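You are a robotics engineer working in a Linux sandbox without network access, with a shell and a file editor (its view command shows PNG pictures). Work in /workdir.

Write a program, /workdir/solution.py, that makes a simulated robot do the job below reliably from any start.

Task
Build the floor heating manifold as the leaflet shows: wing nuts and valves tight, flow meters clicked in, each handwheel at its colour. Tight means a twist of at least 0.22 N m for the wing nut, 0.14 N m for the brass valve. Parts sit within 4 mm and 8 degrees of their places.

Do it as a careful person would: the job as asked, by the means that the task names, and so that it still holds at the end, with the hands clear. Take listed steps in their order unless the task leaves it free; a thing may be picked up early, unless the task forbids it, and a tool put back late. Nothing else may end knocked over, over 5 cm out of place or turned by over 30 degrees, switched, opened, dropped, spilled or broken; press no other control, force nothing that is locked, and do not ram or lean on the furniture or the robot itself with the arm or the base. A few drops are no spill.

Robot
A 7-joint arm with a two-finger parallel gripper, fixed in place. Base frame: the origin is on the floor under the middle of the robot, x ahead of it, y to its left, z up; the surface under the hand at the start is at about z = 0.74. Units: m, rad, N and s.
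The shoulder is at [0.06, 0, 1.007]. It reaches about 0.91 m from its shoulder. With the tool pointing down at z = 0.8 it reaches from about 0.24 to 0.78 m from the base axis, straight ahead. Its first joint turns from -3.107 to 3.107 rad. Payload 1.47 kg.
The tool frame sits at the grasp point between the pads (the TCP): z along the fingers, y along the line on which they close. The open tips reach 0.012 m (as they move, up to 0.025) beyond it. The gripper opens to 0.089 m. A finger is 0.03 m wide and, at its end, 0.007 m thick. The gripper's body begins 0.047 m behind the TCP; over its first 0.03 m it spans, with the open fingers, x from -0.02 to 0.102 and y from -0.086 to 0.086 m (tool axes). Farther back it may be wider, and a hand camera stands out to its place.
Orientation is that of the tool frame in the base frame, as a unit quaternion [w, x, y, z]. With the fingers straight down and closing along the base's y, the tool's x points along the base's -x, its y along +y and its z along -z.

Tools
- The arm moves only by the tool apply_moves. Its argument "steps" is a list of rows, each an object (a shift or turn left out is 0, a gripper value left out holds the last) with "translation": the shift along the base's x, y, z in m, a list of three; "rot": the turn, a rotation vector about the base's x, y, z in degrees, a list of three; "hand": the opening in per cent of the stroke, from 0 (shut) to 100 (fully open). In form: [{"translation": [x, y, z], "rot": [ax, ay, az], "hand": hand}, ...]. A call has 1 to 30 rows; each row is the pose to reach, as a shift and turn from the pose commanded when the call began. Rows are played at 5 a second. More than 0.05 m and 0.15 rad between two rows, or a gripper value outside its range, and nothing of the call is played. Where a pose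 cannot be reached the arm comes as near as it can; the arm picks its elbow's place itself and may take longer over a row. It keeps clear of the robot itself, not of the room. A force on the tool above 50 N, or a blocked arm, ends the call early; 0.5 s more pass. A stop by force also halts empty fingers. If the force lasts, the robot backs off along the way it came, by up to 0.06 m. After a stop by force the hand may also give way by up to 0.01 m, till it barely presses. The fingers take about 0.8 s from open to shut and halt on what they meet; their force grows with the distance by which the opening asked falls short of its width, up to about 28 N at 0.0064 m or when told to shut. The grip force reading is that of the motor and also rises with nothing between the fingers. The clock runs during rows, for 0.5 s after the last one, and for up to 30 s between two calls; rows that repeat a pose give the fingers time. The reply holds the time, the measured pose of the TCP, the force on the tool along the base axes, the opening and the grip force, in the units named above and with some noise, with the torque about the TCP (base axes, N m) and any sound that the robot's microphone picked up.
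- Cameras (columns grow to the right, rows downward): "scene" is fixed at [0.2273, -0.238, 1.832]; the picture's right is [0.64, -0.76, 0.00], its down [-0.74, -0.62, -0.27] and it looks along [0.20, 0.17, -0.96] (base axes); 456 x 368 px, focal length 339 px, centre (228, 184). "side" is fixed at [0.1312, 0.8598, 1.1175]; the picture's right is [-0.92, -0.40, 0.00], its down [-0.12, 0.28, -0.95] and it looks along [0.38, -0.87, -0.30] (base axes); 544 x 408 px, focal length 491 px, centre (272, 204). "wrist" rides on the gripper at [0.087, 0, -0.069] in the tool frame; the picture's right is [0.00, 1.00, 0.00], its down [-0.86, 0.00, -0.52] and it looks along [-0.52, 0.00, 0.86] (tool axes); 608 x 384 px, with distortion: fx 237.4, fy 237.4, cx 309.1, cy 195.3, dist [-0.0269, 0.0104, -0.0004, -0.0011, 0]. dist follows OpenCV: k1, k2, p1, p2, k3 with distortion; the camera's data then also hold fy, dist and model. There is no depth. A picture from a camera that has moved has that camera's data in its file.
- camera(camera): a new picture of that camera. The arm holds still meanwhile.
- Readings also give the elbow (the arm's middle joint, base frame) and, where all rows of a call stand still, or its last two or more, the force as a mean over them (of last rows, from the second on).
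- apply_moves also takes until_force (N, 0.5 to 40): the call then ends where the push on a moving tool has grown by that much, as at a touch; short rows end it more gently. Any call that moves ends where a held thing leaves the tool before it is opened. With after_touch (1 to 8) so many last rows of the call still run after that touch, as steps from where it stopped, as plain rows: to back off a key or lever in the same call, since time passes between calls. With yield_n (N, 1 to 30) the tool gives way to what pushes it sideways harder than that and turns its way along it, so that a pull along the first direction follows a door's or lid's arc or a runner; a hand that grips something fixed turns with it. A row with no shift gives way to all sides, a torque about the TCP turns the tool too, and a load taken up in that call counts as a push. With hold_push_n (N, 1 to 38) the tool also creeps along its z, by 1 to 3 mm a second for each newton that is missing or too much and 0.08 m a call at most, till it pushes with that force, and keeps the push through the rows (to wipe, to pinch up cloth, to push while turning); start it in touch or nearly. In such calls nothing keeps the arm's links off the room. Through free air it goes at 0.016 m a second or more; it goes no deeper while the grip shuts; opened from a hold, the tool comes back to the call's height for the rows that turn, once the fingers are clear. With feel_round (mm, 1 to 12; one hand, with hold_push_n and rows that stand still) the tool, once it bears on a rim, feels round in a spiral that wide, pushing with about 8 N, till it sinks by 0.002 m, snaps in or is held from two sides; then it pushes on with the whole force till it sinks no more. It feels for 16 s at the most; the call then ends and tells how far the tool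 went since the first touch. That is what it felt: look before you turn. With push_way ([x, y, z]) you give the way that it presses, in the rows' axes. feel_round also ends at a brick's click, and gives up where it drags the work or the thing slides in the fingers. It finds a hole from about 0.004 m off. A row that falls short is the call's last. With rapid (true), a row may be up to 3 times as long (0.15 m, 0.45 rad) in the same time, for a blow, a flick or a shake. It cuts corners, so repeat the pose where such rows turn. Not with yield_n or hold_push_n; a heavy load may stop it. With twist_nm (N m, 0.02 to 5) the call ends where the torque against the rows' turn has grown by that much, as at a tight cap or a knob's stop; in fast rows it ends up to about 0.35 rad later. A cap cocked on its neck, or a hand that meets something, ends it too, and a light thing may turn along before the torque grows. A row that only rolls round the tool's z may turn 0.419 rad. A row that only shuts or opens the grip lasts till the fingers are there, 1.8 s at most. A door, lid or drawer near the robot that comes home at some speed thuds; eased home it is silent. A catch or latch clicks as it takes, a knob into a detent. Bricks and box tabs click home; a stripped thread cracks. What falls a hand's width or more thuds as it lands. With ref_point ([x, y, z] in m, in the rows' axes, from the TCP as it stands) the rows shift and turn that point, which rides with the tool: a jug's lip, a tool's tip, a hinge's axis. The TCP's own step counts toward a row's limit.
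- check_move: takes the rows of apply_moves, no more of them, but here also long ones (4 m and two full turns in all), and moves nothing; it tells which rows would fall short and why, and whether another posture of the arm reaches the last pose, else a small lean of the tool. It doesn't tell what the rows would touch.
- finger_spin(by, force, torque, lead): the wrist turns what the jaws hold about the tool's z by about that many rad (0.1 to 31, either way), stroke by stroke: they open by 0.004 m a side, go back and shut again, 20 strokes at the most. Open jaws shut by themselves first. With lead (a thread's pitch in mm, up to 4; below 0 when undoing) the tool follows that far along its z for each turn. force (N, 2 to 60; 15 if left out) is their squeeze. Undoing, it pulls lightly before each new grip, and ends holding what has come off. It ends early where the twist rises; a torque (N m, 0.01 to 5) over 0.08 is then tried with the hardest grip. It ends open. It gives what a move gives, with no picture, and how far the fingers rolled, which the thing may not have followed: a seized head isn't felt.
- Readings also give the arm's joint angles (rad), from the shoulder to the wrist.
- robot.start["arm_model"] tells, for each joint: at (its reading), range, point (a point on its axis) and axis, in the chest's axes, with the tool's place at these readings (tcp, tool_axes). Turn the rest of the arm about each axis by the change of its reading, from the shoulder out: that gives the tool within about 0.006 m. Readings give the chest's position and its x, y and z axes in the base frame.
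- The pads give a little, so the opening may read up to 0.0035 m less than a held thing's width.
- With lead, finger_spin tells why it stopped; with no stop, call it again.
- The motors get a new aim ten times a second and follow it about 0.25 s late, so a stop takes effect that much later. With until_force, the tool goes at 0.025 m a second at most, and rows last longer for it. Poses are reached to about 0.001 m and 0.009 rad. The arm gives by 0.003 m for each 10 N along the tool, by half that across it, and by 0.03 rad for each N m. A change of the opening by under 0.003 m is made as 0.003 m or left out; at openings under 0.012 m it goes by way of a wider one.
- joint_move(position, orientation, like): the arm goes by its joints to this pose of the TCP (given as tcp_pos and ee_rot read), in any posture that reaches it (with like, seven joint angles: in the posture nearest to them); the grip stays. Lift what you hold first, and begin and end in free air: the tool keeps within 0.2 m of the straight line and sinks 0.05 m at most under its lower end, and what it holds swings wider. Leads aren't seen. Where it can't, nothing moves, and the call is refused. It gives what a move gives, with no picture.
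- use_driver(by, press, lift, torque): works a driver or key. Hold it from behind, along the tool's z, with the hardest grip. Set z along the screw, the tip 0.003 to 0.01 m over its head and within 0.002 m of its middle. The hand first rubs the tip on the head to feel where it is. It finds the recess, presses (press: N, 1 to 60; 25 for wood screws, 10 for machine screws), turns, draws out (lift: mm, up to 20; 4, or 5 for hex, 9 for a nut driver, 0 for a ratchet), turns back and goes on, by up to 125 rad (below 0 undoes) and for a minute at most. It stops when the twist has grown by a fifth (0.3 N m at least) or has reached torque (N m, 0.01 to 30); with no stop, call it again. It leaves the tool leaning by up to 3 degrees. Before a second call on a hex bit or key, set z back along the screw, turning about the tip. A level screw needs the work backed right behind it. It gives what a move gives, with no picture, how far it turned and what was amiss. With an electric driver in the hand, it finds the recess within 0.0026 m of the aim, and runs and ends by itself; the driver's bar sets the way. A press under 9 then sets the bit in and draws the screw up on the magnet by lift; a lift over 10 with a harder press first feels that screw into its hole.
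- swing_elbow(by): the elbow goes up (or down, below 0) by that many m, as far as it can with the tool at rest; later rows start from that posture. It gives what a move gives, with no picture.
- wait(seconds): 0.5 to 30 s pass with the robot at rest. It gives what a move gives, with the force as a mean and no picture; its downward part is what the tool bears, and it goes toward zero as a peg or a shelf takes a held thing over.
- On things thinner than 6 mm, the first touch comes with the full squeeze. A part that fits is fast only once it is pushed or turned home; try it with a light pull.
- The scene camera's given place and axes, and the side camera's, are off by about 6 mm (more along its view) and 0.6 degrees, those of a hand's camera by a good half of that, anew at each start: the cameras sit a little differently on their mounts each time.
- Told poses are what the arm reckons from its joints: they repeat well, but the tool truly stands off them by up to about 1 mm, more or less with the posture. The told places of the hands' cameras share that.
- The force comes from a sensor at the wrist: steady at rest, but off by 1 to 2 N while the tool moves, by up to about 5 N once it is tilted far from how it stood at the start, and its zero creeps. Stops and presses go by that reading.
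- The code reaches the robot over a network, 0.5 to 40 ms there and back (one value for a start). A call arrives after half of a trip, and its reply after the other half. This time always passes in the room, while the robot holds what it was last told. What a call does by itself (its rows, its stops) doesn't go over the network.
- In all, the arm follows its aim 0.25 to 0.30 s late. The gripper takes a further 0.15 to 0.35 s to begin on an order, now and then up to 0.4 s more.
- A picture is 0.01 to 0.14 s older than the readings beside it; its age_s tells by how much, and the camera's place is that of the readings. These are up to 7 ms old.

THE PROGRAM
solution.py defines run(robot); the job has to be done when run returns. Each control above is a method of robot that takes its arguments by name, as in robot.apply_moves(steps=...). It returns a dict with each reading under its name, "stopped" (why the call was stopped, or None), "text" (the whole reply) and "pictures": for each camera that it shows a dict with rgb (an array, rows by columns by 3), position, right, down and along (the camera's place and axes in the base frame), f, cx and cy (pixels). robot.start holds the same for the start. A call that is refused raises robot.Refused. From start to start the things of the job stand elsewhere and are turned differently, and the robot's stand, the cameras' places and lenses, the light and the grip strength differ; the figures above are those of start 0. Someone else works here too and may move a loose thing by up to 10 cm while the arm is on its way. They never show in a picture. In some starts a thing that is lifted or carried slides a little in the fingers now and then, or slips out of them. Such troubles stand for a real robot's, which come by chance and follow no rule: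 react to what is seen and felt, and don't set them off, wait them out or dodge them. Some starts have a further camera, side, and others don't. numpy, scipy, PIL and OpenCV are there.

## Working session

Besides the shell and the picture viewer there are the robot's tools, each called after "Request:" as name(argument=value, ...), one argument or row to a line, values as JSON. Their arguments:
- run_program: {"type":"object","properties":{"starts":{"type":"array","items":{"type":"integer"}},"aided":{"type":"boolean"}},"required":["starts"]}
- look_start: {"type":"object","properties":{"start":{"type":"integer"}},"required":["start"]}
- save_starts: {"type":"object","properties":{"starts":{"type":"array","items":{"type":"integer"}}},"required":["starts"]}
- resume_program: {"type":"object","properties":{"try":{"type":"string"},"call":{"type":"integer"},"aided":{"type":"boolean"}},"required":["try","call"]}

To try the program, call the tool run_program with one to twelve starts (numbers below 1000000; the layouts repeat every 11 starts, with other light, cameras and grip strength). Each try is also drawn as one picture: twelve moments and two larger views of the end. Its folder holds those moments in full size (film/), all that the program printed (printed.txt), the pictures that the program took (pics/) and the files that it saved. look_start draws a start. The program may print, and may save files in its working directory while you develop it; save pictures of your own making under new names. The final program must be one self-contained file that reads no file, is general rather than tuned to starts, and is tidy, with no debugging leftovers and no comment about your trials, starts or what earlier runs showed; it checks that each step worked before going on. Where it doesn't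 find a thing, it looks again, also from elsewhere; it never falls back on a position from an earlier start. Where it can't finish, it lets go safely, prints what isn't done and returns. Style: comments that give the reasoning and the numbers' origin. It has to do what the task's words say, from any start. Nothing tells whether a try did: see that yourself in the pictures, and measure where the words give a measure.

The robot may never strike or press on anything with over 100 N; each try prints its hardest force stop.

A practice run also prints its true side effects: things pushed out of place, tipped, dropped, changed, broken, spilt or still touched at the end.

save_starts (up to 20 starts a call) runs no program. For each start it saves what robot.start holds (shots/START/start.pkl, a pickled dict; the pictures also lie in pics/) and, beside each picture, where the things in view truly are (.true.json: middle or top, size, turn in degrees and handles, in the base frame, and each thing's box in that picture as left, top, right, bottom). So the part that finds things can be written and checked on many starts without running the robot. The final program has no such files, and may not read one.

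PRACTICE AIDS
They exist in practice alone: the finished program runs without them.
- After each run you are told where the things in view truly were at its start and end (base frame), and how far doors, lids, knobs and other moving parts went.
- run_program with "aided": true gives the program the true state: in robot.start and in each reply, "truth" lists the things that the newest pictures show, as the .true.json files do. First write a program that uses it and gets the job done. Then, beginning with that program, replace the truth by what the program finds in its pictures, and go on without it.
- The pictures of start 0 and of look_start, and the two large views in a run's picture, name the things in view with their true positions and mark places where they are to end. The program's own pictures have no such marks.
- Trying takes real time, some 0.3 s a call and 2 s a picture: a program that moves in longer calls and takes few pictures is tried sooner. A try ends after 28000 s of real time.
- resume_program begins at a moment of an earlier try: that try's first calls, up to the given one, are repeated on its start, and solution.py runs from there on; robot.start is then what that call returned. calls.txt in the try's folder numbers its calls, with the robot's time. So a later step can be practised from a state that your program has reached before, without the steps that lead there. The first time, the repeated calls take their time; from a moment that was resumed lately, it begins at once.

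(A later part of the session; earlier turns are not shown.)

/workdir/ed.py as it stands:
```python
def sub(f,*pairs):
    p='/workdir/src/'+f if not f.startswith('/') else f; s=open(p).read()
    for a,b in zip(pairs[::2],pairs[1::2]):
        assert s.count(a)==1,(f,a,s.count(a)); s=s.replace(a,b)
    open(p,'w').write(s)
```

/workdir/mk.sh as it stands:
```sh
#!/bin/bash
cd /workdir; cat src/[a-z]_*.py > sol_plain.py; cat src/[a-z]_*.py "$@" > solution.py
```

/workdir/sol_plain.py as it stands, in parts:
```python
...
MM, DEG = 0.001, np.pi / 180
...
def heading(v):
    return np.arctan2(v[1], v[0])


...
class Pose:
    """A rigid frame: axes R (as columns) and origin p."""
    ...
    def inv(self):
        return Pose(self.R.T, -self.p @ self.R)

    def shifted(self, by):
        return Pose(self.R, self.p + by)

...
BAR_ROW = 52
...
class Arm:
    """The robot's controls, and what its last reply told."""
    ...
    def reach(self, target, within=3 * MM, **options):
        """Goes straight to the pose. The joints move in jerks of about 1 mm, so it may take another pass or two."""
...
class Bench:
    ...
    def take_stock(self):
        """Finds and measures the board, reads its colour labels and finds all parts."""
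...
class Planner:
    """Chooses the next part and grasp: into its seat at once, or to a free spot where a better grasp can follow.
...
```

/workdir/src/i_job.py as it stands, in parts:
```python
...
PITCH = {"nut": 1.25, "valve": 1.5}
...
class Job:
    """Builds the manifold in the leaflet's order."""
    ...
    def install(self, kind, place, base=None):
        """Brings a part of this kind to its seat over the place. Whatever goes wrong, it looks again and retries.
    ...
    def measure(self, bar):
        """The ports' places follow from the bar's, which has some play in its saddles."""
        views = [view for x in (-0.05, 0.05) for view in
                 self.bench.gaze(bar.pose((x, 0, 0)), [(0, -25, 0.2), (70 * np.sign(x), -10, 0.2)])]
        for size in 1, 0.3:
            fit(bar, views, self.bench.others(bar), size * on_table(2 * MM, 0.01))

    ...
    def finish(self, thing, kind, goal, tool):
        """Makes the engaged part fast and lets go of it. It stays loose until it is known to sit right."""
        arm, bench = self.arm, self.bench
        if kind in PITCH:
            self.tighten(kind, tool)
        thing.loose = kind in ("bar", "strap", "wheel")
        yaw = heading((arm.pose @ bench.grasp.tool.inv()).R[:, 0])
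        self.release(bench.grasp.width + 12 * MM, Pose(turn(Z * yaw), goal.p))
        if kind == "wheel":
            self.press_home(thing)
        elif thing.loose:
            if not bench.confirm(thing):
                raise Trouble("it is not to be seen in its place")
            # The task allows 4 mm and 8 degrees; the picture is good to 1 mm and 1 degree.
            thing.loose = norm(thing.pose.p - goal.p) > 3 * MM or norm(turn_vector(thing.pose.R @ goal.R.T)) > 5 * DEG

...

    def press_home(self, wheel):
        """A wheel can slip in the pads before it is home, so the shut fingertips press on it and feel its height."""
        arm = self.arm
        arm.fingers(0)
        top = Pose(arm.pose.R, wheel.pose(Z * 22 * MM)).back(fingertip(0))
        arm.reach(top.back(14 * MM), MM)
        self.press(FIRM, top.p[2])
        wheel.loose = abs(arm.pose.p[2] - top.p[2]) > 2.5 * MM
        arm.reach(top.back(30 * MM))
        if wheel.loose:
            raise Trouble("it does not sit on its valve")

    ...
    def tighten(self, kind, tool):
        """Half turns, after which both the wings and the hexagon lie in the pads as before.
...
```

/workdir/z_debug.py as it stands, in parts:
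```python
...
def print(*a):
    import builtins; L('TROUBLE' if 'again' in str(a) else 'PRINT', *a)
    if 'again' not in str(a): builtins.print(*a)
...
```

View /workdir/v/a.png

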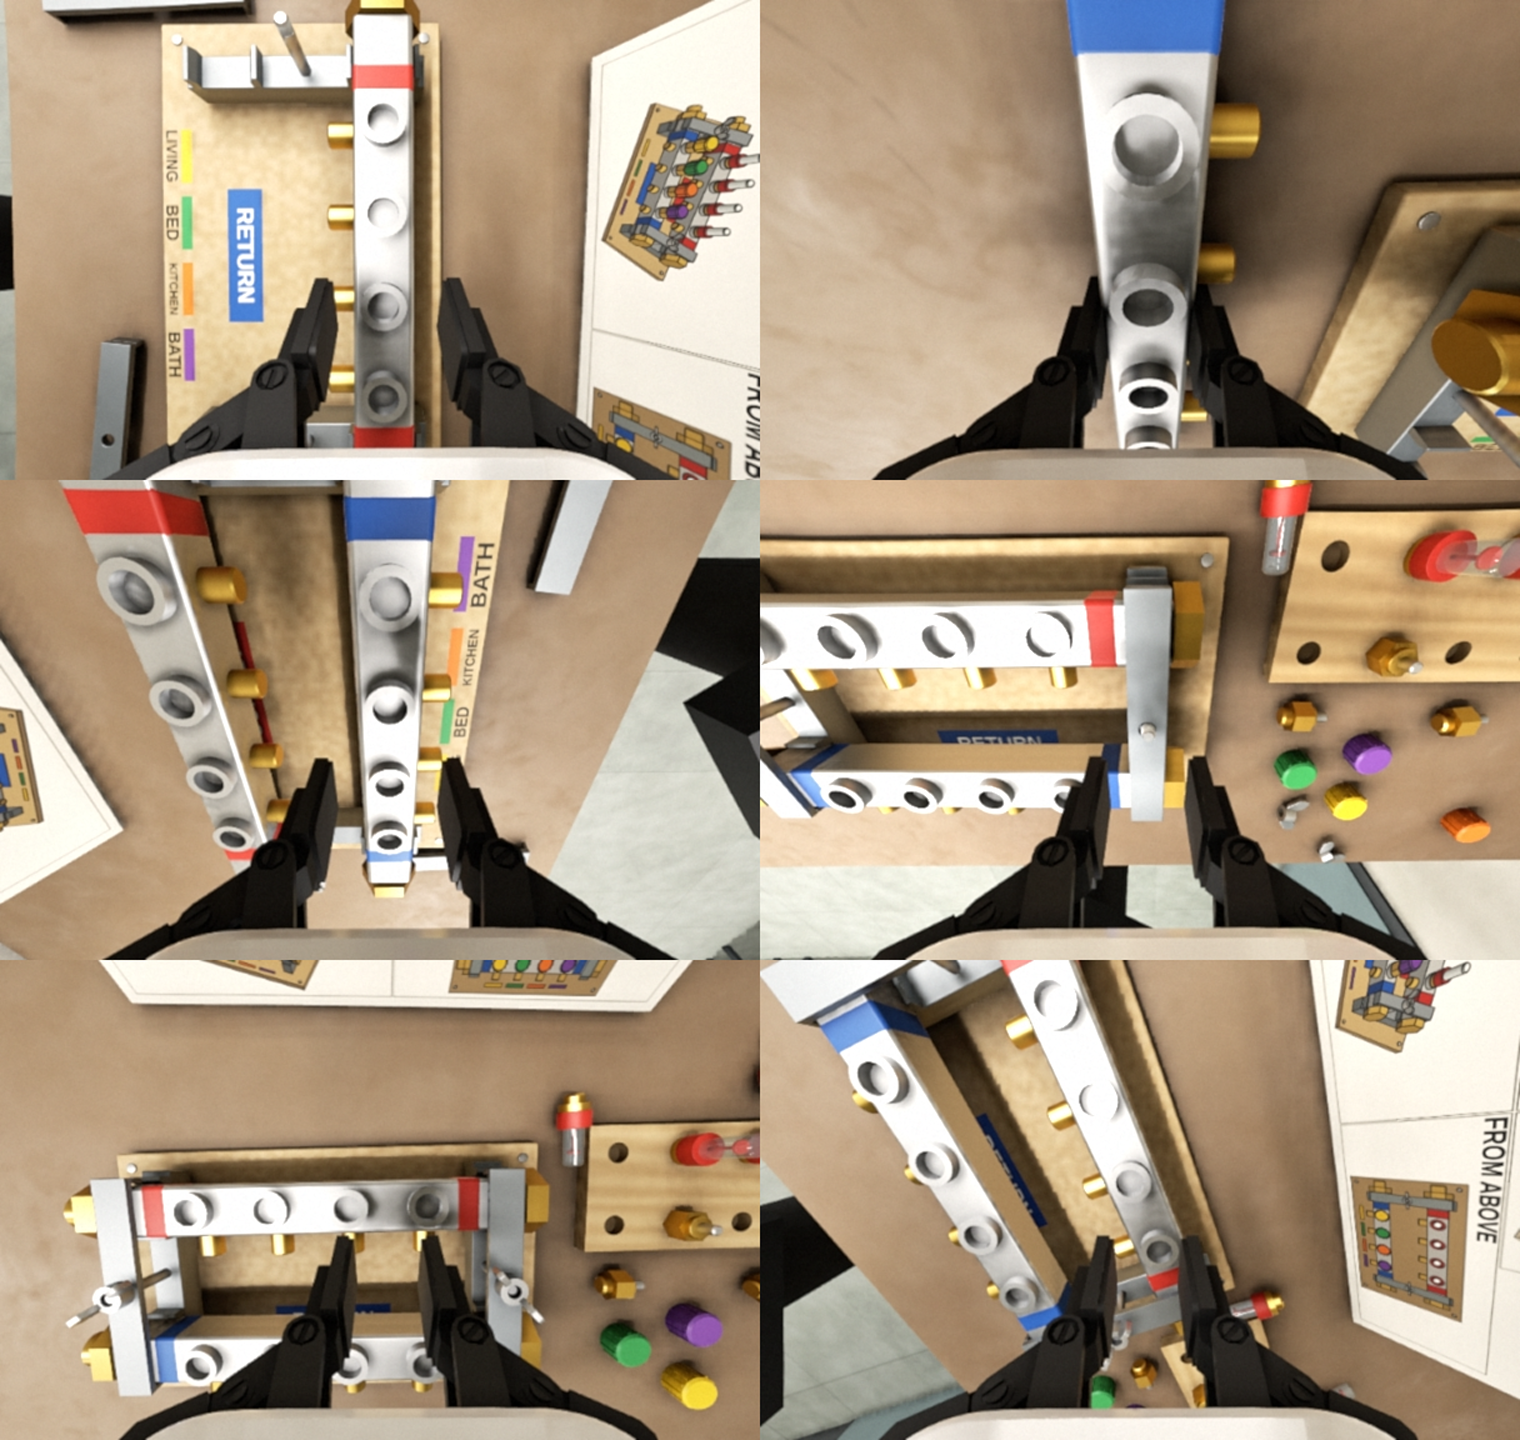

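```bash
cd /workdir; cat z_end.py z_debug.py | head -90; cat > /tmp/e1.py <<'E'
import sys; sys.path.insert(0,'/workdir')
from ed import sub
sub('i_job.py','''        if kind in PITCH:
            self.tighten(kind, tool)
        thing.loose''','''        if kind in PITCH:
            self.tighten(kind, tool)
        elif kind == "bar":
            self.bed_in(goal.R[:, 0])
        thing.loose''','''    def press_home(self, wheel):''','''    def bed_in(self, along):
        """A bar has 2 mm of play each way along its length; farther off, one of its end caps rides on a saddle.

        Drawn to and fro under a light push it drops in, and the caps then stop it. Friction takes less than 12 N."""
        for shift in 4, -8, 2:
            self.arm.step(along * shift * MM, pace=MM, until_force=12, hold_push_n=4, push_way=[0, 0, -1])

    def press_home(self, wheel):''','''        wheel.loose = abs(arm.pose.p[2] - top.p[2]) > 2.5 * MM''','''        wheel.loose = abs(arm.pose.p[2] - top.p[2]) > 3.5 * MM  # the task allows 4''')
E
python /tmp/e1.py
cat > z_bed.py <<'E'

# ---- practice only: bars set off along their length, stop after them
_bed = Job.bed_in
def _bed_log(s, along):
    st = Arm.step
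    def step(a, *k, **g):
        p = a.pose.p; r = st(a, *k, **g)
        print("   bed", round(k[0] @ along / MM), "moved", round((a.pose.p - p) @ along / MM, 1), "dz", round((a.pose.p - p)[2] / MM, 1), "F", round(a.force @ along, 1), a.force[2].round(1), "stop", r, "tilt", round(np.arccos(-a.pose.R[2, 2]) / DEG))
        return r
    Arm.step = step
    try: _bed(s, along)
    finally: Arm.step = st
Job.bed_in = _bed_log
def _build(s):
    b = s.bench; b.take_stock(); n = int(b.board.p[0] * 1e5) % 2
    print("board", b.board.p.round(4), heading(b.board.R[:, 0]) / DEG)
    fin = Job.finish
    for kind, y, off in (("red bar", BAR_ROW, (3.5, 0)[n]), ("blue bar", -BAR_ROW, (-3.5, 5)[n])):
        seat_for = Planner.seat_for
        def finish(s, thing, k, goal, tool):
            return fin(s, thing, k, goal.shifted(-goal.R[:, 0] * off * MM), tool)
        Job.finish = finish
        t = s.install(kind, b.board @ Pose(p=(off * MM, y * MM, 0)))
        print(kind, "off", off, "seen", (b.board.inv()(t.pose.p) / MM).round(1), end=" ")
        s.measure(t); print("measured", (b.board.inv()(t.pose.p) / MM).round(1))
Job.build = _build
E
./mk.sh z_bed.py
```

```text
# ---- practice only: stop after the bars; the blue bar is believed reversed until it has been seated once
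_install1 = Job.install
_F = {'skip': False}
def _install(s, kind, *a):
    if kind == 'strap': raise Hopeless('end of test')
    if kind == 'blue bar':
        b = [t for t in s.bench.things if t.kind == kind][0]
        b.pose = b.pose.turned(b.pose.R[:, 2] * np.pi); _F['skip'] = True
    return _install1(s, kind, *a)
Job.install = _install
_e0 = is_end_for_end
def is_end_for_end(bar, view):
    r = _e0(bar, view); L('end for end', bar.kind, r, 'SKIPPED' if _F['skip'] else '')
    if _F['skip']: _F['skip'] = False; return False
    return r


# ---- debugging only
import sys as _sys, time as _time, pickle as _pickle, traceback as _tb
_log = open('log.txt', 'w'); _S = {'n': 0, 'pic': 0, 'truth': None, 'job': None, 't': 0}
def L(*a):
    _log.write(' '.join(map(str, a)) + '\n'); _log.flush()
def _f(v, k=1000, d=1): return '[' + ' '.join(('%.' + str(d) + 'f') % (x * k) for x in v) + ']'
def _b(p):
    b = getattr(_S['job'].bench, 'board', None) if _S['job'] else None
    return _f(b.inv()(p) if b else p)
_SKIP = ('t', 'tcp_pos', 'ee_rot', 'contact_force', 'wrist_torque', 'opening', 'grasp_force', 'joint angles', 'elbow', 'chest position', 'chest axes', "joints allow a turn about the tool's z of", 'mean force')
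_T = []
class _Robot:
    def __init__(s, r): s.r = r; s.start = r.start; s.Refused = r.Refused
    def __getattr__(s, name):
        def call(**kw):
            f = _sys._getframe(1); who = []
            while f and len(who) < 3:
                if f.f_code.co_name not in ('step', 'wrapped', '<listcomp>'): who.append(f.f_code.co_name)
                f = f.f_back
            try: r = getattr(s.r, name)(**kw)
            except s.Refused as e:
                L('   REFUSED', name, e); raise
            _S['n'] += 1
            if r.get('truth'): _S['truth'] = r['truth']
            if name == 'camera':
                _S['pic'] += 1; L('  #%d pic %d' % (_S['n'], _S['pic']), '<'.join(who))
                j = _S['job']
                if r.get('truth') and j and j.bench.held:
                    h = j.bench.held; m = (j.arm.pose @ j.bench.grasp.tool.inv())(h.shape.middle)
                    for t in (r['truth']['things'] if isinstance(r['truth'], dict) else r['truth']):
                        if norm(np.array(t['centre']) - m) < 0.02: L('     truth in tool', _f(j.arm.pose.R.T @ (np.array(t['centre']) - m)), 'tilt', t['tilt'], 'believed %.0f' % (np.arccos(np.clip((j.arm.pose @ j.bench.grasp.tool.inv()).R[2, 2], -1, 1)) / DEG))
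                if r.get('truth'): _T.append((_S['pic'], r['truth']))
                return r
            _S['t'] = r['t']
            extra = ' / '.join(x[:110] for x in r['text'].split('\n') if x.split(':')[0] not in _SKIP and 'changed by as much' not in x)
            L('  #%d t%.0f' % (_S['n'], r['t']), '<'.join(who), {k: v for k, v in kw.items() if k not in ('steps', 'position', 'orientation', 'like')} or '', _b(np.array(r['tcp_pos'])), 'q7 %.2f' % r['joint angles'][6] if not r['stopped'] or 'until_force' in kw or 'twist_nm' in kw else _f(r['joint angles'], 1), 'F', _f(r['contact_force'], 1), 'Tz %.2f' % r['wrist_torque'][2], 'o %.1f' % (r['opening'] * 1000), 'STOP' if r['stopped'] else '', extra)
            return r
        return call
def _wrap(cls, name, say):
    f = getattr(cls, name)
    def wrapped(self, *a, **k):
        t0 = _time.process_time()
        try: r = f(self, *a, **k)
        except (Trouble, Hopeless) as e:
            L(name, 'TROUBLE', e); raise
        L(name, say(self, a, r), '(%.1fs)' % (_time.process_time() - t0)); return r
    setattr(cls, name, wrapped)
def _th(t): return '%s %s tilt %.0f' % (t.kind, _b(t.middle), np.arccos(np.clip(t.pose.R[2, 2], -1, 1)) / DEG)
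_wrap(Planner, 'best', lambda s, a, p: p and '%s cost %.1f w %.1f open %.1f %s' % (_th(p.thing), p.cost, p.grasp.width * 1000, p.grasp.opening * 1000, p.purpose))
_wrap(Bench, 'confirm', lambda s, a, r: '%s %s score %.2f seen %.2f' % (_th(a[0]), r, *_S['fit']))
_wrap(Bench, 'update', lambda s, a, r: 'missing %s; ' % s.missing() + '; '.join(_th(t) + ' %.2f' % getattr(t, 'score', 0) for t in s.things if t.loose))
_wrap(Bench, 'take_stock', lambda s, a, r: 'board %s %.2f mount %s colours %s' % (_f(s.board.p), heading(s.board.R[:, 0]) / DEG, _f(s.mount.p), s.colours))
_wrap(Job, 'install', lambda s, a, r: 'DONE %s t=%.0f' % (_th(r), _S['t']))
_wrap(Job, 'measure', lambda s, a, r: '%s yaw %.2f score %.2f' % (_th(a[0]), heading(s.bench.board.R.T @ a[0].pose.R[:, 0]) / DEG, _S['fit'][0]))
_wrap(Bench, 'drift', lambda s, a, r: '%s score %.2f seen %.2f' % (_f(s.board.R.T @ r), *_S['fit']))
_wrap(Bench, 'grasp_is_off', lambda s, a, r: '%s %.2f' % (r, max(_S['fits'][-3:])))
_wrap(Bench, 'load_has_slid', lambda s, a, r: '%s %s' % (r, ' '.join('%.2f' % x for x in _S['fits'][-3:])))
_wrap(Planner, 'resting_place', lambda s, a, r: r and '%s tilt %.0f' % (_b(r.p), np.arccos(np.clip(r.R[2, 2], -1, 1)) / DEG))
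def print(*a):
    import builtins; L('TROUBLE' if 'again' in str(a) else 'PRINT', *a)
    if 'again' not in str(a): builtins.print(*a)
_fit0 = fit
def fit(*a, **k):
    _S['fit'] = _fit0(*a, **k); _S.setdefault('fits', []).append(_S['fit'][0]); return _S['fit']
_look0 = Bench.look; _views = []
def _look(s):
    v = _look0(s)
    _views.append(dict(n=_S['n'], pic=_S['pic'], camera=(v.camera.R, v.camera.p), tool=(v.tool.R, v.tool.p), opening=v.opening, f=v.f, centre=v.centre, dist=v.dist, colour=s.table_colour,
        things=[(t.kind, t.pose.R, t.pose.p, t.loose, t is s.held) for t in s.things], grasp=s.held and (s.grasp.tool.R, s.grasp.tool.p, s.grasp.width), who=_sys._getframe(1).f_code.co_name))
    return v
Bench.look = _look
_init0 = Job.__init__
def _init(s, robot):
```

Request:
run_program(
  starts=[214,208,209,210],
)

```text
start 214: the program ran to its end; ended at 155 s after 85 calls; force stops 0; side effects: none; picture: runs/047_start214/film.png
truly, at the start (base frame, m): blue return bar middle [0.285, 0.652, 0.762], turned 44.0 degrees; red supply bar middle [0.275, 0.801, 0.762], turned -126.0 degrees; clamp strap middle [0.221, 0.485, 0.747], turned -42.0 degrees; clamp strap middle [0.436, 0.224, 0.747], turned 39.0 degrees; yellow handwheel middle [0.586, 0.118, 0.751], turned -39.0 degrees; green handwheel middle [0.572, 0.191, 0.751], turned 149.0 degrees; orange handwheel middle [0.66, -0.01, 0.751], turned 15.0 degrees; purple handwheel middle [0.627, 0.16, 0.751], turned -150.0 degrees; wing nut middle [0.538, 0.138, 0.748], turned 34.0 degrees; wing nut middle [0.536, 0.049, 0.748], turned 88.0 degrees; brass valve middle [0.606, 0.237, 0.751], turned 44.0 degrees; flow meter middle [0.667, 0.364, 0.752], turned -175.0 degrees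; brass valve middle [0.674, 0.245, 0.768], turned -45.0 degrees; flow meter middle [0.716, 0.288, 0.777], turned -45.0 degrees; brass valve middle [0.698, 0.137, 0.751], turned 51.0 degrees; flow meter middle [0.754, 0.25, 0.777], turned -45.0 degrees
truly, at the end (base frame, m): blue return bar middle [0.403, 0.401, 0.794], turned -45.0 degrees; red supply bar middle [0.476, 0.475, 0.794], turned -45.0 degrees; clamp strap middle [0.221, 0.485, 0.747], turned -42.0 degrees; clamp strap middle [0.436, 0.224, 0.747], turned 39.0 degrees; yellow handwheel middle [0.586, 0.118, 0.751], turned -39.0 degrees; green handwheel middle [0.572, 0.191, 0.751], turned 149.0 degrees; orange handwheel middle [0.66, -0.01, 0.751], turned 15.0 degrees; purple handwheel middle [0.627, 0.16, 0.751], turned -150.0 degrees; wing nut middle [0.538, 0.138, 0.748], turned 34.0 degrees; wing nut middle [0.536, 0.049, 0.748], turned 88.0 degrees; brass valve middle [0.606, 0.237, 0.751], turned 44.0 degrees; flow meter middle [0.667, 0.364, 0.752], turned -175.0 degrees; brass valve middle [0.674, 0.245, 0.768], turned -45.0 degrees; flow meter middle [0.716, 0.288, 0.777], turned -45.0 degrees; brass valve middle [0.698, 0.137, 0.751], turned 51.0 degrees; flow meter middle [0.754, 0.25, 0.777], turned -45.0 degrees
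board [0.4502 0.4362 0.7412] -45.04180137591325
   bed 4 moved -0.1 dz -0.1 F -2.8 -2.1 stop None tilt 30
   bed -8 moved -2.4 dz 0.0 F 1.9 -0.2 stop None tilt 30
   bed 2 moved 0.0 dz 0.1 F 0.0 -1.8 stop None tilt 30
red bar off 0 seen [-0.1 52.1 51. ] measured [-0.5 52.5 51. ]
   bed 4 moved 1.6 dz 0.2 F -2.5 -1.2 stop None tilt 0
   bed -8 moved -5.7 dz -1.6 F 0.7 -3.3 stop None tilt 0
   bed 2 moved -0.1 dz 0.0 F -1.6 -0.1 stop None tilt 0
blue bar off 5 seen [  0.6 -51.6  51. ] measured [  0.5 -51.5  51. ]
Not built in: 2 x strap, 1 x yellow wheel, 1 x green wheel, 1 x orange wheel, 1 x purple wheel, 4 x meter, 4 x valve, 2 x nut.

start 208: the program ran to its end; ended at 352 s after 170 calls; force stops 0; side effects: none; picture: runs/047_start208/film.png
truly, at the start (base frame, m): blue return bar middle [0.17, 0.548, 0.762], turned -143.0 degrees; red supply bar middle [0.061, 0.702, 0.762], turned 22.0 degrees; clamp strap middle [0.169, 0.343, 0.747], turned -153.0 degrees; clamp strap middle [0.303, 0.174, 0.747], turned 15.0 degrees; yellow handwheel middle [0.498, 0.046, 0.751], turned -119.0 degrees; green handwheel middle [0.434, 0.221, 0.751], turned -141.0 degrees; orange handwheel middle [0.591, -0.045, 0.751], turned -119.0 degrees; purple handwheel middle [0.516, 0.158, 0.751], turned -35.0 degrees; wing nut middle [0.474, 0.109, 0.748], turned -38.0 degrees; wing nut middle [0.406, 0.081, 0.748], turned -27.0 degrees; brass valve middle [0.525, 0.245, 0.768], turned -43.0 degrees; flow meter middle [0.561, 0.403, 0.752], turned -88.0 degrees; brass valve middle [0.564, 0.208, 0.768], turned -43.0 degrees; flow meter middle [0.655, 0.265, 0.752], turned 7.0 degrees; brass valve middle [0.603, 0.171, 0.768], turned -43.0 degrees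; flow meter middle [0.762, 0.253, 0.752], turned 109.0 degrees
truly, at the end (base frame, m): blue return bar middle [0.299, 0.363, 0.794], turned -45.0 degrees; red supply bar middle [0.369, 0.44, 0.794], turned -45.0 degrees; clamp strap middle [0.169, 0.343, 0.747], turned -153.0 degrees; clamp strap middle [0.303, 0.174, 0.747], turned 15.0 degrees; yellow handwheel middle [0.498, 0.046, 0.751], turned -119.0 degrees; green handwheel middle [0.434, 0.221, 0.751], turned -141.0 degrees; orange handwheel middle [0.591, -0.045, 0.751], turned -119.0 degrees; purple handwheel middle [0.516, 0.158, 0.751], turned -35.0 degrees; wing nut middle [0.474, 0.109, 0.748], turned -38.0 degrees; wing nut middle [0.406, 0.081, 0.748], turned -27.0 degrees; brass valve middle [0.525, 0.245, 0.768], turned -43.0 degrees; flow meter middle [0.561, 0.403, 0.752], turned -88.0 degrees; brass valve middle [0.564, 0.208, 0.768], turned -43.0 degrees; flow meter middle [0.655, 0.265, 0.752], turned 7.0 degrees; brass valve middle [0.603, 0.171, 0.768], turned -43.0 degrees; flow meter middle [0.762, 0.253, 0.752], turned 109.0 degrees
board [0.3427 0.4005 0.7406] -44.99633858235944
red bar: it is not where it was; looking again
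   bed 4 moved 2.5 dz -0.1 F -1.6 -1.4 stop None tilt 15
   bed -8 moved -4.1 dz 0.1 F 4.6 -2.3 stop None tilt 15
   bed 2 moved 0.0 dz 0.1 F 2.7 -1.6 stop None tilt 15
red bar off 0 seen [-2. 52. 51.] measured [-1.7 52.3 51. ]
   bed 4 moved 2.9 dz -0.1 F -1.6 -0.1 stop None tilt 0
   bed -8 moved -7.4 dz -1.5 F -0.2 -3.0 stop None tilt 0
   bed 2 moved 1.9 dz 0.2 F -0.8 -0.4 stop None tilt 0
   bed 4 moved 4.8 dz -0.5 F 0.6 -0.4 stop None tilt 0
   bed -8 moved -8.8 dz -0.8 F -0.5 -4.7 stop None tilt 1
   bed 2 moved 2.1 dz -0.5 F -1.5 -0.9 stop None tilt 1
blue bar off 5 seen [  2.2 -51.5  51. ] measured [  3.3 -51.4  51. ]
Not built in: 2 x strap, 1 x yellow wheel, 1 x green wheel, 1 x orange wheel, 1 x purple wheel, 4 x meter, 4 x valve, 2 x nut.

start 209: the program ran to its end; ended at 192 s after 115 calls; force stops 0; side effects: none; picture: runs/047_start209/film.png
truly, at the start (base frame, m): blue return bar middle [0.506, 0.29, 0.762], turned 3.0 degrees; red supply bar middle [0.475, 0.394, 0.762], turned -7.0 degrees; clamp strap middle [0.284, 0.1, 0.747], turned -15.0 degrees; clamp strap middle [0.265, -0.299, 0.747], turned -165.0 degrees; yellow handwheel middle [0.432, -0.374, 0.751], turned -159.0 degrees; green handwheel middle [0.344, -0.171, 0.751], turned -70.0 degrees; orange handwheel middle [0.364, -0.453, 0.751], turned -133.0 degrees; purple handwheel middle [0.418, -0.239, 0.751], turned 17.0 degrees; wing nut middle [0.331, -0.078, 0.748], turned -165.0 degrees; wing nut middle [0.347, -0.299, 0.748], turned -7.0 degrees; brass valve middle [0.462, -0.194, 0.751], turned 147.0 degrees; flow meter middle [0.641, -0.147, 0.752], turned -41.0 degrees; brass valve middle [0.5, -0.257, 0.768], turned -90.0 degrees; flow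 meter middle [0.56, -0.257, 0.777], turned -90.0 degrees; brass valve middle [0.5, -0.311, 0.768], turned -90.0 degrees; flow meter middle [0.74, -0.225, 0.752], turned -7.0 degrees
truly, at the end (base frame, m): blue return bar middle [0.419, 0.047, 0.794], turned -90.0 degrees; red supply bar middle [0.522, 0.051, 0.794], turned -90.0 degrees; clamp strap middle [0.284, 0.1, 0.747], turned -15.0 degrees; clamp strap middle [0.265, -0.299, 0.747], turned -165.0 degrees; yellow handwheel middle [0.432, -0.374, 0.751], turned -159.0 degrees; green handwheel middle [0.344, -0.171, 0.751], turned -70.0 degrees; orange handwheel middle [0.364, -0.453, 0.751], turned -133.0 degrees; purple handwheel middle [0.418, -0.239, 0.751], turned 17.0 degrees; wing nut middle [0.331, -0.078, 0.748], turned -165.0 degrees; wing nut middle [0.347, -0.299, 0.748], turned -7.0 degrees; brass valve middle [0.462, -0.194, 0.751], turned 147.0 degrees; flow meter middle [0.641, -0.147, 0.752], turned -41.0 degrees; brass valve middle [0.5, -0.257, 0.768], turned -90.0 degrees; flow meter middle [0.56, -0.257, 0.777], turned -90.0 degrees; brass valve middle [0.5, -0.311, 0.768], turned -90.0 degrees; flow meter middle [0.74, -0.225, 0.752], turned -7.0 degrees
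board [0.4757 0.0405 0.7405] -90.00646469457914
   bed 4 moved 2.6 dz -0.1 F -2.1 -2.3 stop None tilt 0
   bed -8 moved -4.9 dz 0.0 F 2.5 -0.4 stop None tilt 0
   bed 2 moved 0.0 dz 0.0 F -0.8 -1.9 stop None tilt 0
red bar off 0 seen [-1.8 52.8 51. ] measured [-1.7 52.8 51. ]
   bed 4 moved 2.9 dz 0.1 F -0.7 -0.9 stop None tilt 0
   bed -8 moved -7.5 dz -1.6 F 0.2 -5.3 stop None tilt 1
   bed 2 moved 1.3 dz -0.1 F -1.6 1.0 stop None tilt 0
   bed 4 moved 3.0 dz -0.7 F -1.4 -2.8 stop None tilt 0
   bed -8 moved -6.6 dz -1.2 F 0.4 -4.2 stop None tilt 0
   bed 2 moved 0.4 dz 0.0 F -2.2 -0.2 stop None tilt 0
blue bar off 5 seen [  2.  -51.7  51. ] measured [  2. -51.  51.]
Not built in: 2 x strap, 1 x yellow wheel, 1 x green wheel, 1 x orange wheel, 1 x purple wheel, 4 x meter, 4 x valve, 2 x nut.

start 210: the program ran to its end; ended at 185 s after 110 calls; force stops 0; side effects: none; picture: runs/047_start210/film.png
truly, at the start (base frame, m): blue return bar middle [0.17, 0.593, 0.762], turned 51.0 degrees; red supply bar middle [0.031, 0.766, 0.762], turned -143.0 degrees; clamp strap middle [0.125, 0.365, 0.747], turned 82.0 degrees; clamp strap middle [0.287, 0.224, 0.747], turned 27.0 degrees; yellow handwheel middle [0.447, 0.09, 0.751], turned 125.0 degrees; green handwheel middle [0.374, 0.234, 0.751], turned -154.0 degrees; orange handwheel middle [0.556, 0.116, 0.751], turned 76.0 degrees; purple handwheel middle [0.409, 0.147, 0.751], turned -20.0 degrees; wing nut middle [0.357, 0.098, 0.748], turned -109.0 degrees; wing nut middle [0.398, 0.056, 0.748], turned 141.0 degrees; brass valve middle [0.42, 0.275, 0.751], turned 103.0 degrees; flow meter middle [0.499, 0.472, 0.752], turned 4.0 degrees; brass valve middle [0.532, 0.245, 0.768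], turned -45.0 degrees; flow meter middle [0.663, 0.317, 0.752], turned -12.0 degrees; brass valve middle [0.571, 0.207, 0.768], turned -45.0 degrees; flow meter middle [0.613, 0.25, 0.777], turned -45.0 degrees
truly, at the end (base frame, m): blue return bar middle [0.26, 0.402, 0.794], turned -45.0 degrees; red supply bar middle [0.335, 0.473, 0.794], turned -45.0 degrees; clamp strap middle [0.125, 0.365, 0.747], turned 82.0 degrees; clamp strap middle [0.287, 0.224, 0.747], turned 27.0 degrees; yellow handwheel middle [0.447, 0.09, 0.751], turned 125.0 degrees; green handwheel middle [0.374, 0.234, 0.751], turned -154.0 degrees; orange handwheel middle [0.556, 0.116, 0.751], turned 76.0 degrees; purple handwheel middle [0.409, 0.147, 0.751], turned -20.0 degrees; wing nut middle [0.357, 0.098, 0.748], turned -109.0 degrees; wing nut middle [0.398, 0.056, 0.748], turned 141.0 degrees; brass valve middle [0.42, 0.275, 0.752], turned 103.0 degrees; flow meter middle [0.499, 0.472, 0.752], turned 4.0 degrees; brass valve middle [0.532, 0.245, 0.768], turned -45.0 degrees; flow meter middle [0.663, 0.317, 0.752], turned -12.0 degrees; brass valve middle [0.571, 0.207, 0.768], turned -45.0 degrees; flow meter middle [0.613, 0.25, 0.777], turned -45.0 degrees
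board [0.3078 0.4337 0.7406] -44.98405817789363
   bed 4 moved 4.2 dz 0.2 F -1.1 -0.1 stop None tilt 20
   bed -8 moved -8.4 dz -1.3 F 0.7 -3.4 stop None tilt 19
   bed 2 moved 1.8 dz 0.1 F -0.8 -0.9 stop None tilt 19
   bed 4 moved 0.2 dz 0.1 F -4.7 -1.8 stop None tilt 0
   bed -8 moved -4.8 dz -0.1 F 2.2 -0.5 stop None tilt 0
   bed 2 moved 1.7 dz -0.1 F -1.0 -0.4 stop None tilt 0
red bar off 3.5 seen [ 1.2 51.8 51. ] measured [ 0.9 51.8 51. ]
   bed 4 moved 3.2 dz -1.2 F -0.7 0.1 stop None tilt 0
   bed -8 moved -3.2 dz 0.0 F 8.2 -0.9 stop None tilt 0
   bed 2 moved -0.0 dz 0.0 F 5.6 -2.3 stop None tilt 0
blue bar off -3.5 seen [ -2.2 -52.1  51. ] measured [ -1.8 -52.1  51. ]
Not built in: 2 x strap, 1 x yellow wheel, 1 x green wheel, 1 x orange wheel, 1 x purple wheel, 4 x meter, 4 x valve, 2 x nut.
```

```bash
cd /workdir; cat > /tmp/e1.py <<'E'
import sys; sys.path.insert(0,'/workdir')
from ed import sub
sub('i_job.py','''        Drawn to and fro under a light push it drops in, and the caps then stop it. Friction takes less than 12 N."""
        for shift in 4, -8, 2:
            self.arm.step(along * shift * MM, pace=MM, until_force=12, hold_push_n=4, push_way=[0, 0, -1])
''','''        Drawn to and fro under a light push it drops in, and the caps then stop it; friction takes less than 12 N.
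        It is left midway between the stops, so that the straps clear the caps as well."""
        arm, ends = self.arm, []
        for shift in 6, -13, 10:
            arm.step(along * shift * MM, pace=MM, until_force=12, hold_push_n=4, push_way=[0, 0, -1])
            ends.append(arm.pose.p)
        arm.reach(Pose(arm.pose.R, np.mean(ends[1:], 0)), 0.7 * MM)
''')
E
python /tmp/e1.py
sed -i 's/"stop", r, "tilt"/"stop", r, [x[:70] for x in a.text.split("\\n") if "short" in x or "push" in x or "gave" in x], "tilt"/' z_bed.py
./mk.sh z_bed.py
```

```text
(no output)
```

Request:
run_program(
  starts=[214,208,209,210],
)

```text
start 214: the program ran to its end; ended at 169 s after 95 calls; force stops 0; side effects: none; picture: runs/048_start214/film.png
truly, at the start (base frame, m): blue return bar middle [0.285, 0.652, 0.762], turned 44.0 degrees; red supply bar middle [0.275, 0.801, 0.762], turned -126.0 degrees; clamp strap middle [0.221, 0.485, 0.747], turned -42.0 degrees; clamp strap middle [0.436, 0.224, 0.747], turned 39.0 degrees; yellow handwheel middle [0.586, 0.118, 0.751], turned -39.0 degrees; green handwheel middle [0.572, 0.191, 0.751], turned 149.0 degrees; orange handwheel middle [0.66, -0.01, 0.751], turned 15.0 degrees; purple handwheel middle [0.627, 0.16, 0.751], turned -150.0 degrees; wing nut middle [0.538, 0.138, 0.748], turned 34.0 degrees; wing nut middle [0.536, 0.049, 0.748], turned 88.0 degrees; brass valve middle [0.606, 0.237, 0.751], turned 44.0 degrees; flow meter middle [0.667, 0.364, 0.752], turned -175.0 degrees; brass valve middle [0.674, 0.245, 0.768], turned -45.0 degrees; flow meter middle [0.716, 0.288, 0.777], turned -45.0 degrees; brass valve middle [0.698, 0.137, 0.751], turned 51.0 degrees; flow meter middle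 [0.754, 0.25, 0.777], turned -45.0 degrees
truly, at the end (base frame, m): blue return bar middle [0.403, 0.4, 0.794], turned -45.0 degrees; red supply bar middle [0.478, 0.473, 0.794], turned -45.0 degrees; clamp strap middle [0.221, 0.485, 0.747], turned -42.0 degrees; clamp strap middle [0.436, 0.224, 0.747], turned 39.0 degrees; yellow handwheel middle [0.586, 0.118, 0.751], turned -39.0 degrees; green handwheel middle [0.572, 0.191, 0.751], turned 149.0 degrees; orange handwheel middle [0.66, -0.01, 0.751], turned 15.0 degrees; purple handwheel middle [0.627, 0.16, 0.751], turned -150.0 degrees; wing nut middle [0.538, 0.138, 0.748], turned 34.0 degrees; wing nut middle [0.536, 0.049, 0.748], turned 88.0 degrees; brass valve middle [0.606, 0.237, 0.751], turned 44.0 degrees; flow meter middle [0.667, 0.364, 0.752], turned -175.0 degrees; brass valve middle [0.674, 0.245, 0.768], turned -45.0 degrees; flow meter middle [0.716, 0.288, 0.777], turned -45.0 degrees; brass valve middle [0.698, 0.137, 0.751], turned 51.0 degrees; flow meter middle [0.754, 0.25, 0.777], turned -45.0 degrees
board [0.4504 0.4365 0.741 ] -44.80011354844632
   bed 6 moved 4.4 dz -0.6 F -3.6 -1.1 stop None [] tilt 30
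   bed -13 moved -10.6 dz -3.3 F 0.2 -5.4 stop None [] tilt 30
   bed 10 moved 4.7 dz -3.3 F -5.4 -1.1 stop None [] tilt 30
   bed -2 moved -0.1 dz 0.0 F -3.8 -4.3 stop None [] tilt 30
   bed -2 moved 0.1 dz 0.0 F -1.3 -5.2 stop None [] tilt 30
   bed -2 moved -1.5 dz 2.5 F 0.2 -5.4 stop None [] tilt 30
red bar off 3.5 seen [ 2.  52.3 51. ] measured [ 2.  52.4 51. ]
   bed 6 moved 5.4 dz -1.2 F -1.6 -3.6 stop None [] tilt 1
   bed -13 moved -2.3 dz -0.3 F -0.7 -5.1 stop stopped in row 14: the force on the tool changed by as much as was asked; the commanded pose now lies on the row's line, as far along as the tool got [] tilt 0
   bed 10 moved 5.0 dz 0.1 F -6.9 -1.1 stop None [] tilt 0
   bed -3 moved 0.1 dz 0.0 F -3.9 -2.5 stop None [] tilt 0
   bed -3 moved 0.0 dz 0.0 F -1.7 -0.4 stop None [] tilt 0
   bed -3 moved -1.8 dz 0.0 F 1.8 0.7 stop None [] tilt 0
blue bar off -3.5 seen [  0.7 -52.5  51. ] measured [  0.5 -51.7  51. ]
Not built in: 2 x strap, 1 x yellow wheel, 1 x green wheel, 1 x orange wheel, 1 x purple wheel, 4 x meter, 4 x valve, 2 x nut.

start 208: the program ran to its end; ended at 167 s after 93 calls; force stops 0; side effects: none; picture: runs/048_start208/film.png
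truly, at the start (base frame, m): blue return bar middle [0.17, 0.548, 0.762], turned -143.0 degrees; red supply bar middle [0.061, 0.702, 0.762], turned 22.0 degrees; clamp strap middle [0.169, 0.343, 0.747], turned -153.0 degrees; clamp strap middle [0.303, 0.174, 0.747], turned 15.0 degrees; yellow handwheel middle [0.498, 0.046, 0.751], turned -119.0 degrees; green handwheel middle [0.434, 0.221, 0.751], turned -141.0 degrees; orange handwheel middle [0.591, -0.045, 0.751], turned -119.0 degrees; purple handwheel middle [0.516, 0.158, 0.751], turned -35.0 degrees; wing nut middle [0.474, 0.109, 0.748], turned -38.0 degrees; wing nut middle [0.406, 0.081, 0.748], turned -27.0 degrees; brass valve middle [0.525, 0.245, 0.768], turned -43.0 degrees; flow meter middle [0.561, 0.403, 0.752], turned -88.0 degrees; brass valve middle [0.564, 0.208, 0.768], turned -43.0 degrees; flow meter middle [0.655, 0.265, 0.752], turned 7.0 degrees; brass valve middle [0.603, 0.171, 0.768], turned -43.0 degrees; flow meter middle [0.762, 0.253, 0.752], turned 109.0 degrees
truly, at the end (base frame, m): blue return bar middle [0.296, 0.365, 0.794], turned -45.0 degrees; red supply bar middle [0.371, 0.439, 0.794], turned -45.0 degrees; clamp strap middle [0.169, 0.343, 0.747], turned -153.0 degrees; clamp strap middle [0.303, 0.174, 0.747], turned 15.0 degrees; yellow handwheel middle [0.498, 0.046, 0.751], turned -119.0 degrees; green handwheel middle [0.434, 0.221, 0.751], turned -141.0 degrees; orange handwheel middle [0.591, -0.045, 0.751], turned -119.0 degrees; purple handwheel middle [0.516, 0.158, 0.751], turned -35.0 degrees; wing nut middle [0.474, 0.109, 0.748], turned -38.0 degrees; wing nut middle [0.406, 0.081, 0.748], turned -27.0 degrees; brass valve middle [0.525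, 0.245, 0.768], turned -43.0 degrees; flow meter middle [0.561, 0.403, 0.752], turned -88.0 degrees; brass valve middle [0.564, 0.208, 0.768], turned -43.0 degrees; flow meter middle [0.655, 0.265, 0.752], turned 7.0 degrees; brass valve middle [0.603, 0.171, 0.768], turned -43.0 degrees; flow meter middle [0.762, 0.253, 0.752], turned 109.0 degrees
board [0.3427 0.4005 0.7406] -44.94838986900881
   bed 6 moved 0.9 dz 0.0 F -6.3 -2.2 stop None [] tilt 0
   bed -13 moved -5.3 dz -0.2 F 5.6 -1.7 stop None [] tilt 0
   bed 10 moved 5.2 dz 0.1 F -3.7 -2.7 stop None [] tilt 0
   bed -3 moved -0.0 dz 0.0 F -0.4 -2.6 stop None [] tilt 0
   bed -3 moved -3.5 dz -0.1 F 2.0 -1.7 stop None [] tilt 0
   bed 1 moved 0.4 dz 0.0 F -0.4 -2.8 stop None [] tilt 0
red bar off 3.5 seen [ 0.3 52.5 51. ] measured [ 0.7 52.7 51. ]
   bed 6 moved 4.7 dz -1.7 F -1.4 -0.9 stop None [] tilt 0
   bed -13 moved -4.0 dz -0.3 F 0.9 -5.0 stop stopped in row 13: the force on the tool changed by as much as was asked; the commanded pose now lies on the row's line, as far along as the tool got [] tilt 0
   bed 10 moved 5.3 dz 0.1 F -7.6 -2.4 stop None [] tilt 0
   bed -3 moved 0.1 dz 0.0 F -4.0 -2.0 stop None [] tilt 0
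   bed -3 moved -0.1 dz 0.0 F 1.7 -1.1 stop None [] tilt 0
   bed -3 moved -3.0 dz 0.1 F 2.7 -0.1 stop None [] tilt 0
blue bar off -3.5 seen [ -0.7 -52.9  51. ] measured [ -0.1 -52.4  51. ]
Not built in: 2 x strap, 1 x yellow wheel, 1 x green wheel, 1 x orange wheel, 1 x purple wheel, 4 x meter, 4 x valve, 2 x nut.

start 209: the program ran to its end; ended at 165 s after 94 calls; force stops 0; side effects: none; picture: runs/048_start209/film.png
truly, at the start (base frame, m): blue return bar middle [0.506, 0.29, 0.762], turned 3.0 degrees; red supply bar middle [0.475, 0.394, 0.762], turned -7.0 degrees; clamp strap middle [0.284, 0.1, 0.747], turned -15.0 degrees; clamp strap middle [0.265, -0.299, 0.747], turned -165.0 degrees; yellow handwheel middle [0.432, -0.374, 0.751], turned -159.0 degrees; green handwheel middle [0.344, -0.171, 0.751], turned -70.0 degrees; orange handwheel middle [0.364, -0.453, 0.751], turned -133.0 degrees; purple handwheel middle [0.418, -0.239, 0.751], turned 17.0 degrees; wing nut middle [0.331, -0.078, 0.748], turned -165.0 degrees; wing nut middle [0.347, -0.299, 0.748], turned -7.0 degrees; brass valve middle [0.462, -0.194, 0.751], turned 147.0 degrees; flow meter middle [0.641, -0.147, 0.752], turned -41.0 degrees; brass valve middle [0.5, -0.257, 0.768], turned -90.0 degrees; flow meter middle [0.56, -0.257, 0.777], turned -90.0 degrees; brass valve middle [0.5, -0.311, 0.768], turned -90.0 degrees; flow meter middle [0.74, -0.225, 0.752], turned -7.0 degrees
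truly, at the end (base frame, m): blue return bar middle [0.419, 0.048, 0.794], turned -90.0 degrees; red supply bar middle [0.522, 0.048, 0.794], turned -90.0 degrees; clamp strap middle [0.284, 0.1, 0.747], turned -15.0 degrees; clamp strap middle [0.265, -0.299, 0.747], turned -165.0 degrees; yellow handwheel middle [0.432, -0.374, 0.751], turned -159.0 degrees; green handwheel middle [0.344, -0.171, 0.751], turned -70.0 degrees; orange handwheel middle [0.364, -0.453, 0.751], turned -133.0 degrees; purple handwheel middle [0.418, -0.239, 0.751], turned 17.0 degrees; wing nut middle [0.331, -0.078, 0.748], turned -165.0 degrees; wing nut middle [0.347, -0.299, 0.748], turned -7.0 degrees; brass valve middle [0.462, -0.194, 0.751], turned 147.0 degrees; flow meter middle [0.641, -0.147, 0.752], turned -41.0 degrees; brass valve middle [0.5, -0.257, 0.768], turned -90.0 degrees; flow meter middle [0.56, -0.257, 0.777], turned -90.0 degrees; brass valve middle [0.5, -0.311, 0.768], turned -90.0 degrees; flow meter middle [0.74, -0.225, 0.752], turned -7.0 degrees
board [0.4757 0.0404 0.741 ] -90.00465047833488
   bed 6 moved 3.3 dz 0.1 F -5.3 -2.2 stop None [] tilt 0
   bed -13 moved -5.4 dz 0.0 F 8.4 -1.7 stop None [] tilt 0
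   bed 10 moved 5.0 dz -0.1 F -1.0 -3.1 stop None [] tilt 0
   bed -2 moved -2.7 dz -0.1 F -0.4 -3.0 stop None [] tilt 0
red bar off 0 seen [-0.8 52.7 51. ] measured [ 0.6 52.6 51. ]
   bed 6 moved 5.1 dz -0.3 F -1.5 -1.3 stop None [] tilt 0
   bed -13 moved -11.6 dz -1.4 F 2.3 -0.6 stop None [] tilt 0
   bed 10 moved 5.2 dz 0.0 F -1.6 -6.2 stop stopped in row 11: the force on the tool changed by as much as was asked; the commanded pose now lies on the row's line, as far along as the tool got [] tilt 0
   bed -3 moved -2.6 dz 0.5 F 0.0 -6.2 stop None [] tilt 0
blue bar off 5 seen [ -0.8 -51.1  51. ] measured [  0.3 -51.2  51. ]
Not built in: 2 x strap, 1 x yellow wheel, 1 x green wheel, 1 x orange wheel, 1 x purple wheel, 4 x meter, 4 x valve, 2 x nut.

start 210: the program ran to its end; ended at 164 s after 91 calls; force stops 0; side effects: none; picture: runs/048_start210/film.png
truly, at the start (base frame, m): blue return bar middle [0.17, 0.593, 0.762], turned 51.0 degrees; red supply bar middle [0.031, 0.766, 0.762], turned -143.0 degrees; clamp strap middle [0.125, 0.365, 0.747], turned 82.0 degrees; clamp strap middle [0.287, 0.224, 0.747], turned 27.0 degrees; yellow handwheel middle [0.447, 0.09, 0.751], turned 125.0 degrees; green handwheel middle [0.374, 0.234, 0.751], turned -154.0 degrees; orange handwheel middle [0.556, 0.116, 0.751], turned 76.0 degrees; purple handwheel middle [0.409, 0.147, 0.751], turned -20.0 degrees; wing nut middle [0.357, 0.098, 0.748], turned -109.0 degrees; wing nut middle [0.398, 0.056, 0.748], turned 141.0 degrees; brass valve middle [0.42, 0.275, 0.751], turned 103.0 degrees; flow meter middle [0.499, 0.472, 0.752], turned 4.0 degrees; brass valve middle [0.532, 0.245, 0.768], turned -45.0 degrees; flow meter middle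 [0.663, 0.317, 0.752], turned -12.0 degrees; brass valve middle [0.571, 0.207, 0.768], turned -45.0 degrees; flow meter middle [0.613, 0.25, 0.777], turned -45.0 degrees
truly, at the end (base frame, m): blue return bar middle [0.263, 0.398, 0.794], turned -45.0 degrees; red supply bar middle [0.336, 0.474, 0.794], turned -45.0 degrees; clamp strap middle [0.125, 0.365, 0.747], turned 82.0 degrees; clamp strap middle [0.287, 0.224, 0.747], turned 27.0 degrees; yellow handwheel middle [0.447, 0.09, 0.751], turned 125.0 degrees; green handwheel middle [0.374, 0.234, 0.751], turned -154.0 degrees; orange handwheel middle [0.556, 0.116, 0.751], turned 76.0 degrees; purple handwheel middle [0.409, 0.147, 0.751], turned -20.0 degrees; wing nut middle [0.357, 0.098, 0.748], turned -109.0 degrees; wing nut middle [0.398, 0.056, 0.748], turned 141.0 degrees; brass valve middle [0.42, 0.275, 0.751], turned 103.0 degrees; flow meter middle [0.499, 0.472, 0.752], turned 4.0 degrees; brass valve middle [0.532, 0.245, 0.768], turned -45.0 degrees; flow meter middle [0.663, 0.317, 0.752], turned -12.0 degrees; brass valve middle [0.571, 0.207, 0.768], turned -45.0 degrees; flow meter middle [0.613, 0.25, 0.777], turned -45.0 degrees
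board [0.3079 0.4337 0.7402] -44.91661197217904
   bed 6 moved 1.8 dz 0.2 F -5.7 -2.1 stop None [] tilt 20
   bed -13 moved -5.0 dz -0.1 F 5.4 -2.1 stop None [] tilt 20
   bed 10 moved 5.3 dz 0.1 F -2.4 -0.4 stop None [] tilt 20
   bed -3 moved -0.2 dz 0.0 F 1.6 -2.6 stop None [] tilt 20
   bed -2 moved -3.7 dz -0.1 F 0.6 -3.4 stop None [] tilt 20
   bed 1 moved 1.3 dz 0.1 F -0.6 -2.4 stop None [] tilt 20
red bar off 0 seen [ 0.8 52.6 51. ] measured [ 0.8 52.8 51. ]
   bed 6 moved 5.4 dz 0.0 F -0.4 -0.6 stop None [] tilt 0
   bed -13 moved -13.1 dz -1.6 F 0.6 -1.0 stop None [] tilt 0
   bed 10 moved 4.1 dz 0.2 F -10.6 -2.3 stop None [] tilt 0
   bed -2 moved 0.0 dz 0.0 F -6.6 -1.4 stop None [] tilt 0
   bed -2 moved 0.0 dz 0.1 F -4.9 -1.6 stop None [] tilt 0
   bed -2 moved 0.0 dz 0.0 F -0.4 -0.2 stop None [] tilt 0
blue bar off 5 seen [  2.8 -52.2  51. ] measured [  3.1 -52.1  51. ]
Not built in: 2 x strap, 1 x yellow wheel, 1 x green wheel, 1 x orange wheel, 1 x purple wheel, 4 x meter, 4 x valve, 2 x nut.
```

```bash
cd /workdir; cat > /tmp/e1.py <<'E'
import sys; sys.path.insert(0,'/workdir')
from ed import sub
sub('i_job.py','''        """A bar has 2 mm of play each way along its length; farther off, one of its end caps rides on a saddle.

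        Drawn to and fro under a light push it drops in, and the caps then stop it; friction takes less than 12 N.
        It is left midway between the stops, so that the straps clear the caps as well."""
        arm, ends = self.arm, []
        for shift in 6, -13, 10:
            arm.step(along * shift * MM, pace=MM, until_force=12, hold_push_n=4, push_way=[0, 0, -1])
            ends.append(arm.pose.p)
        arm.reach(Pose(arm.pose.R, np.mean(ends[1:], 0)), 0.7 * MM)
''','''        """A bar has 2.5 mm of play each way along its length; farther off, one of its end caps rides on a saddle.

        Drawn to and fro under a light push it drops in. The caps then stop it, and the arm gives way at under 20 N.
        It is left midway between the stops, so that the straps clear the caps as well."""
        arm, start, stroke, ends = self.arm, self.arm.pose.p, along * 7 * MM, []
        for share in 1, -2, 2:
            arm.step(share * stroke, pace=2 * MM, hold_push_n=4, push_way=[0, 0, -1])
            ends.append((arm.pose.p - start) @ along)
        arm.step(along * np.mean(ends[1:]) - stroke, pace=2 * MM)
''')
E
python /tmp/e1.py; ./mk.sh z_bed.py
```

```text
(no output)
```

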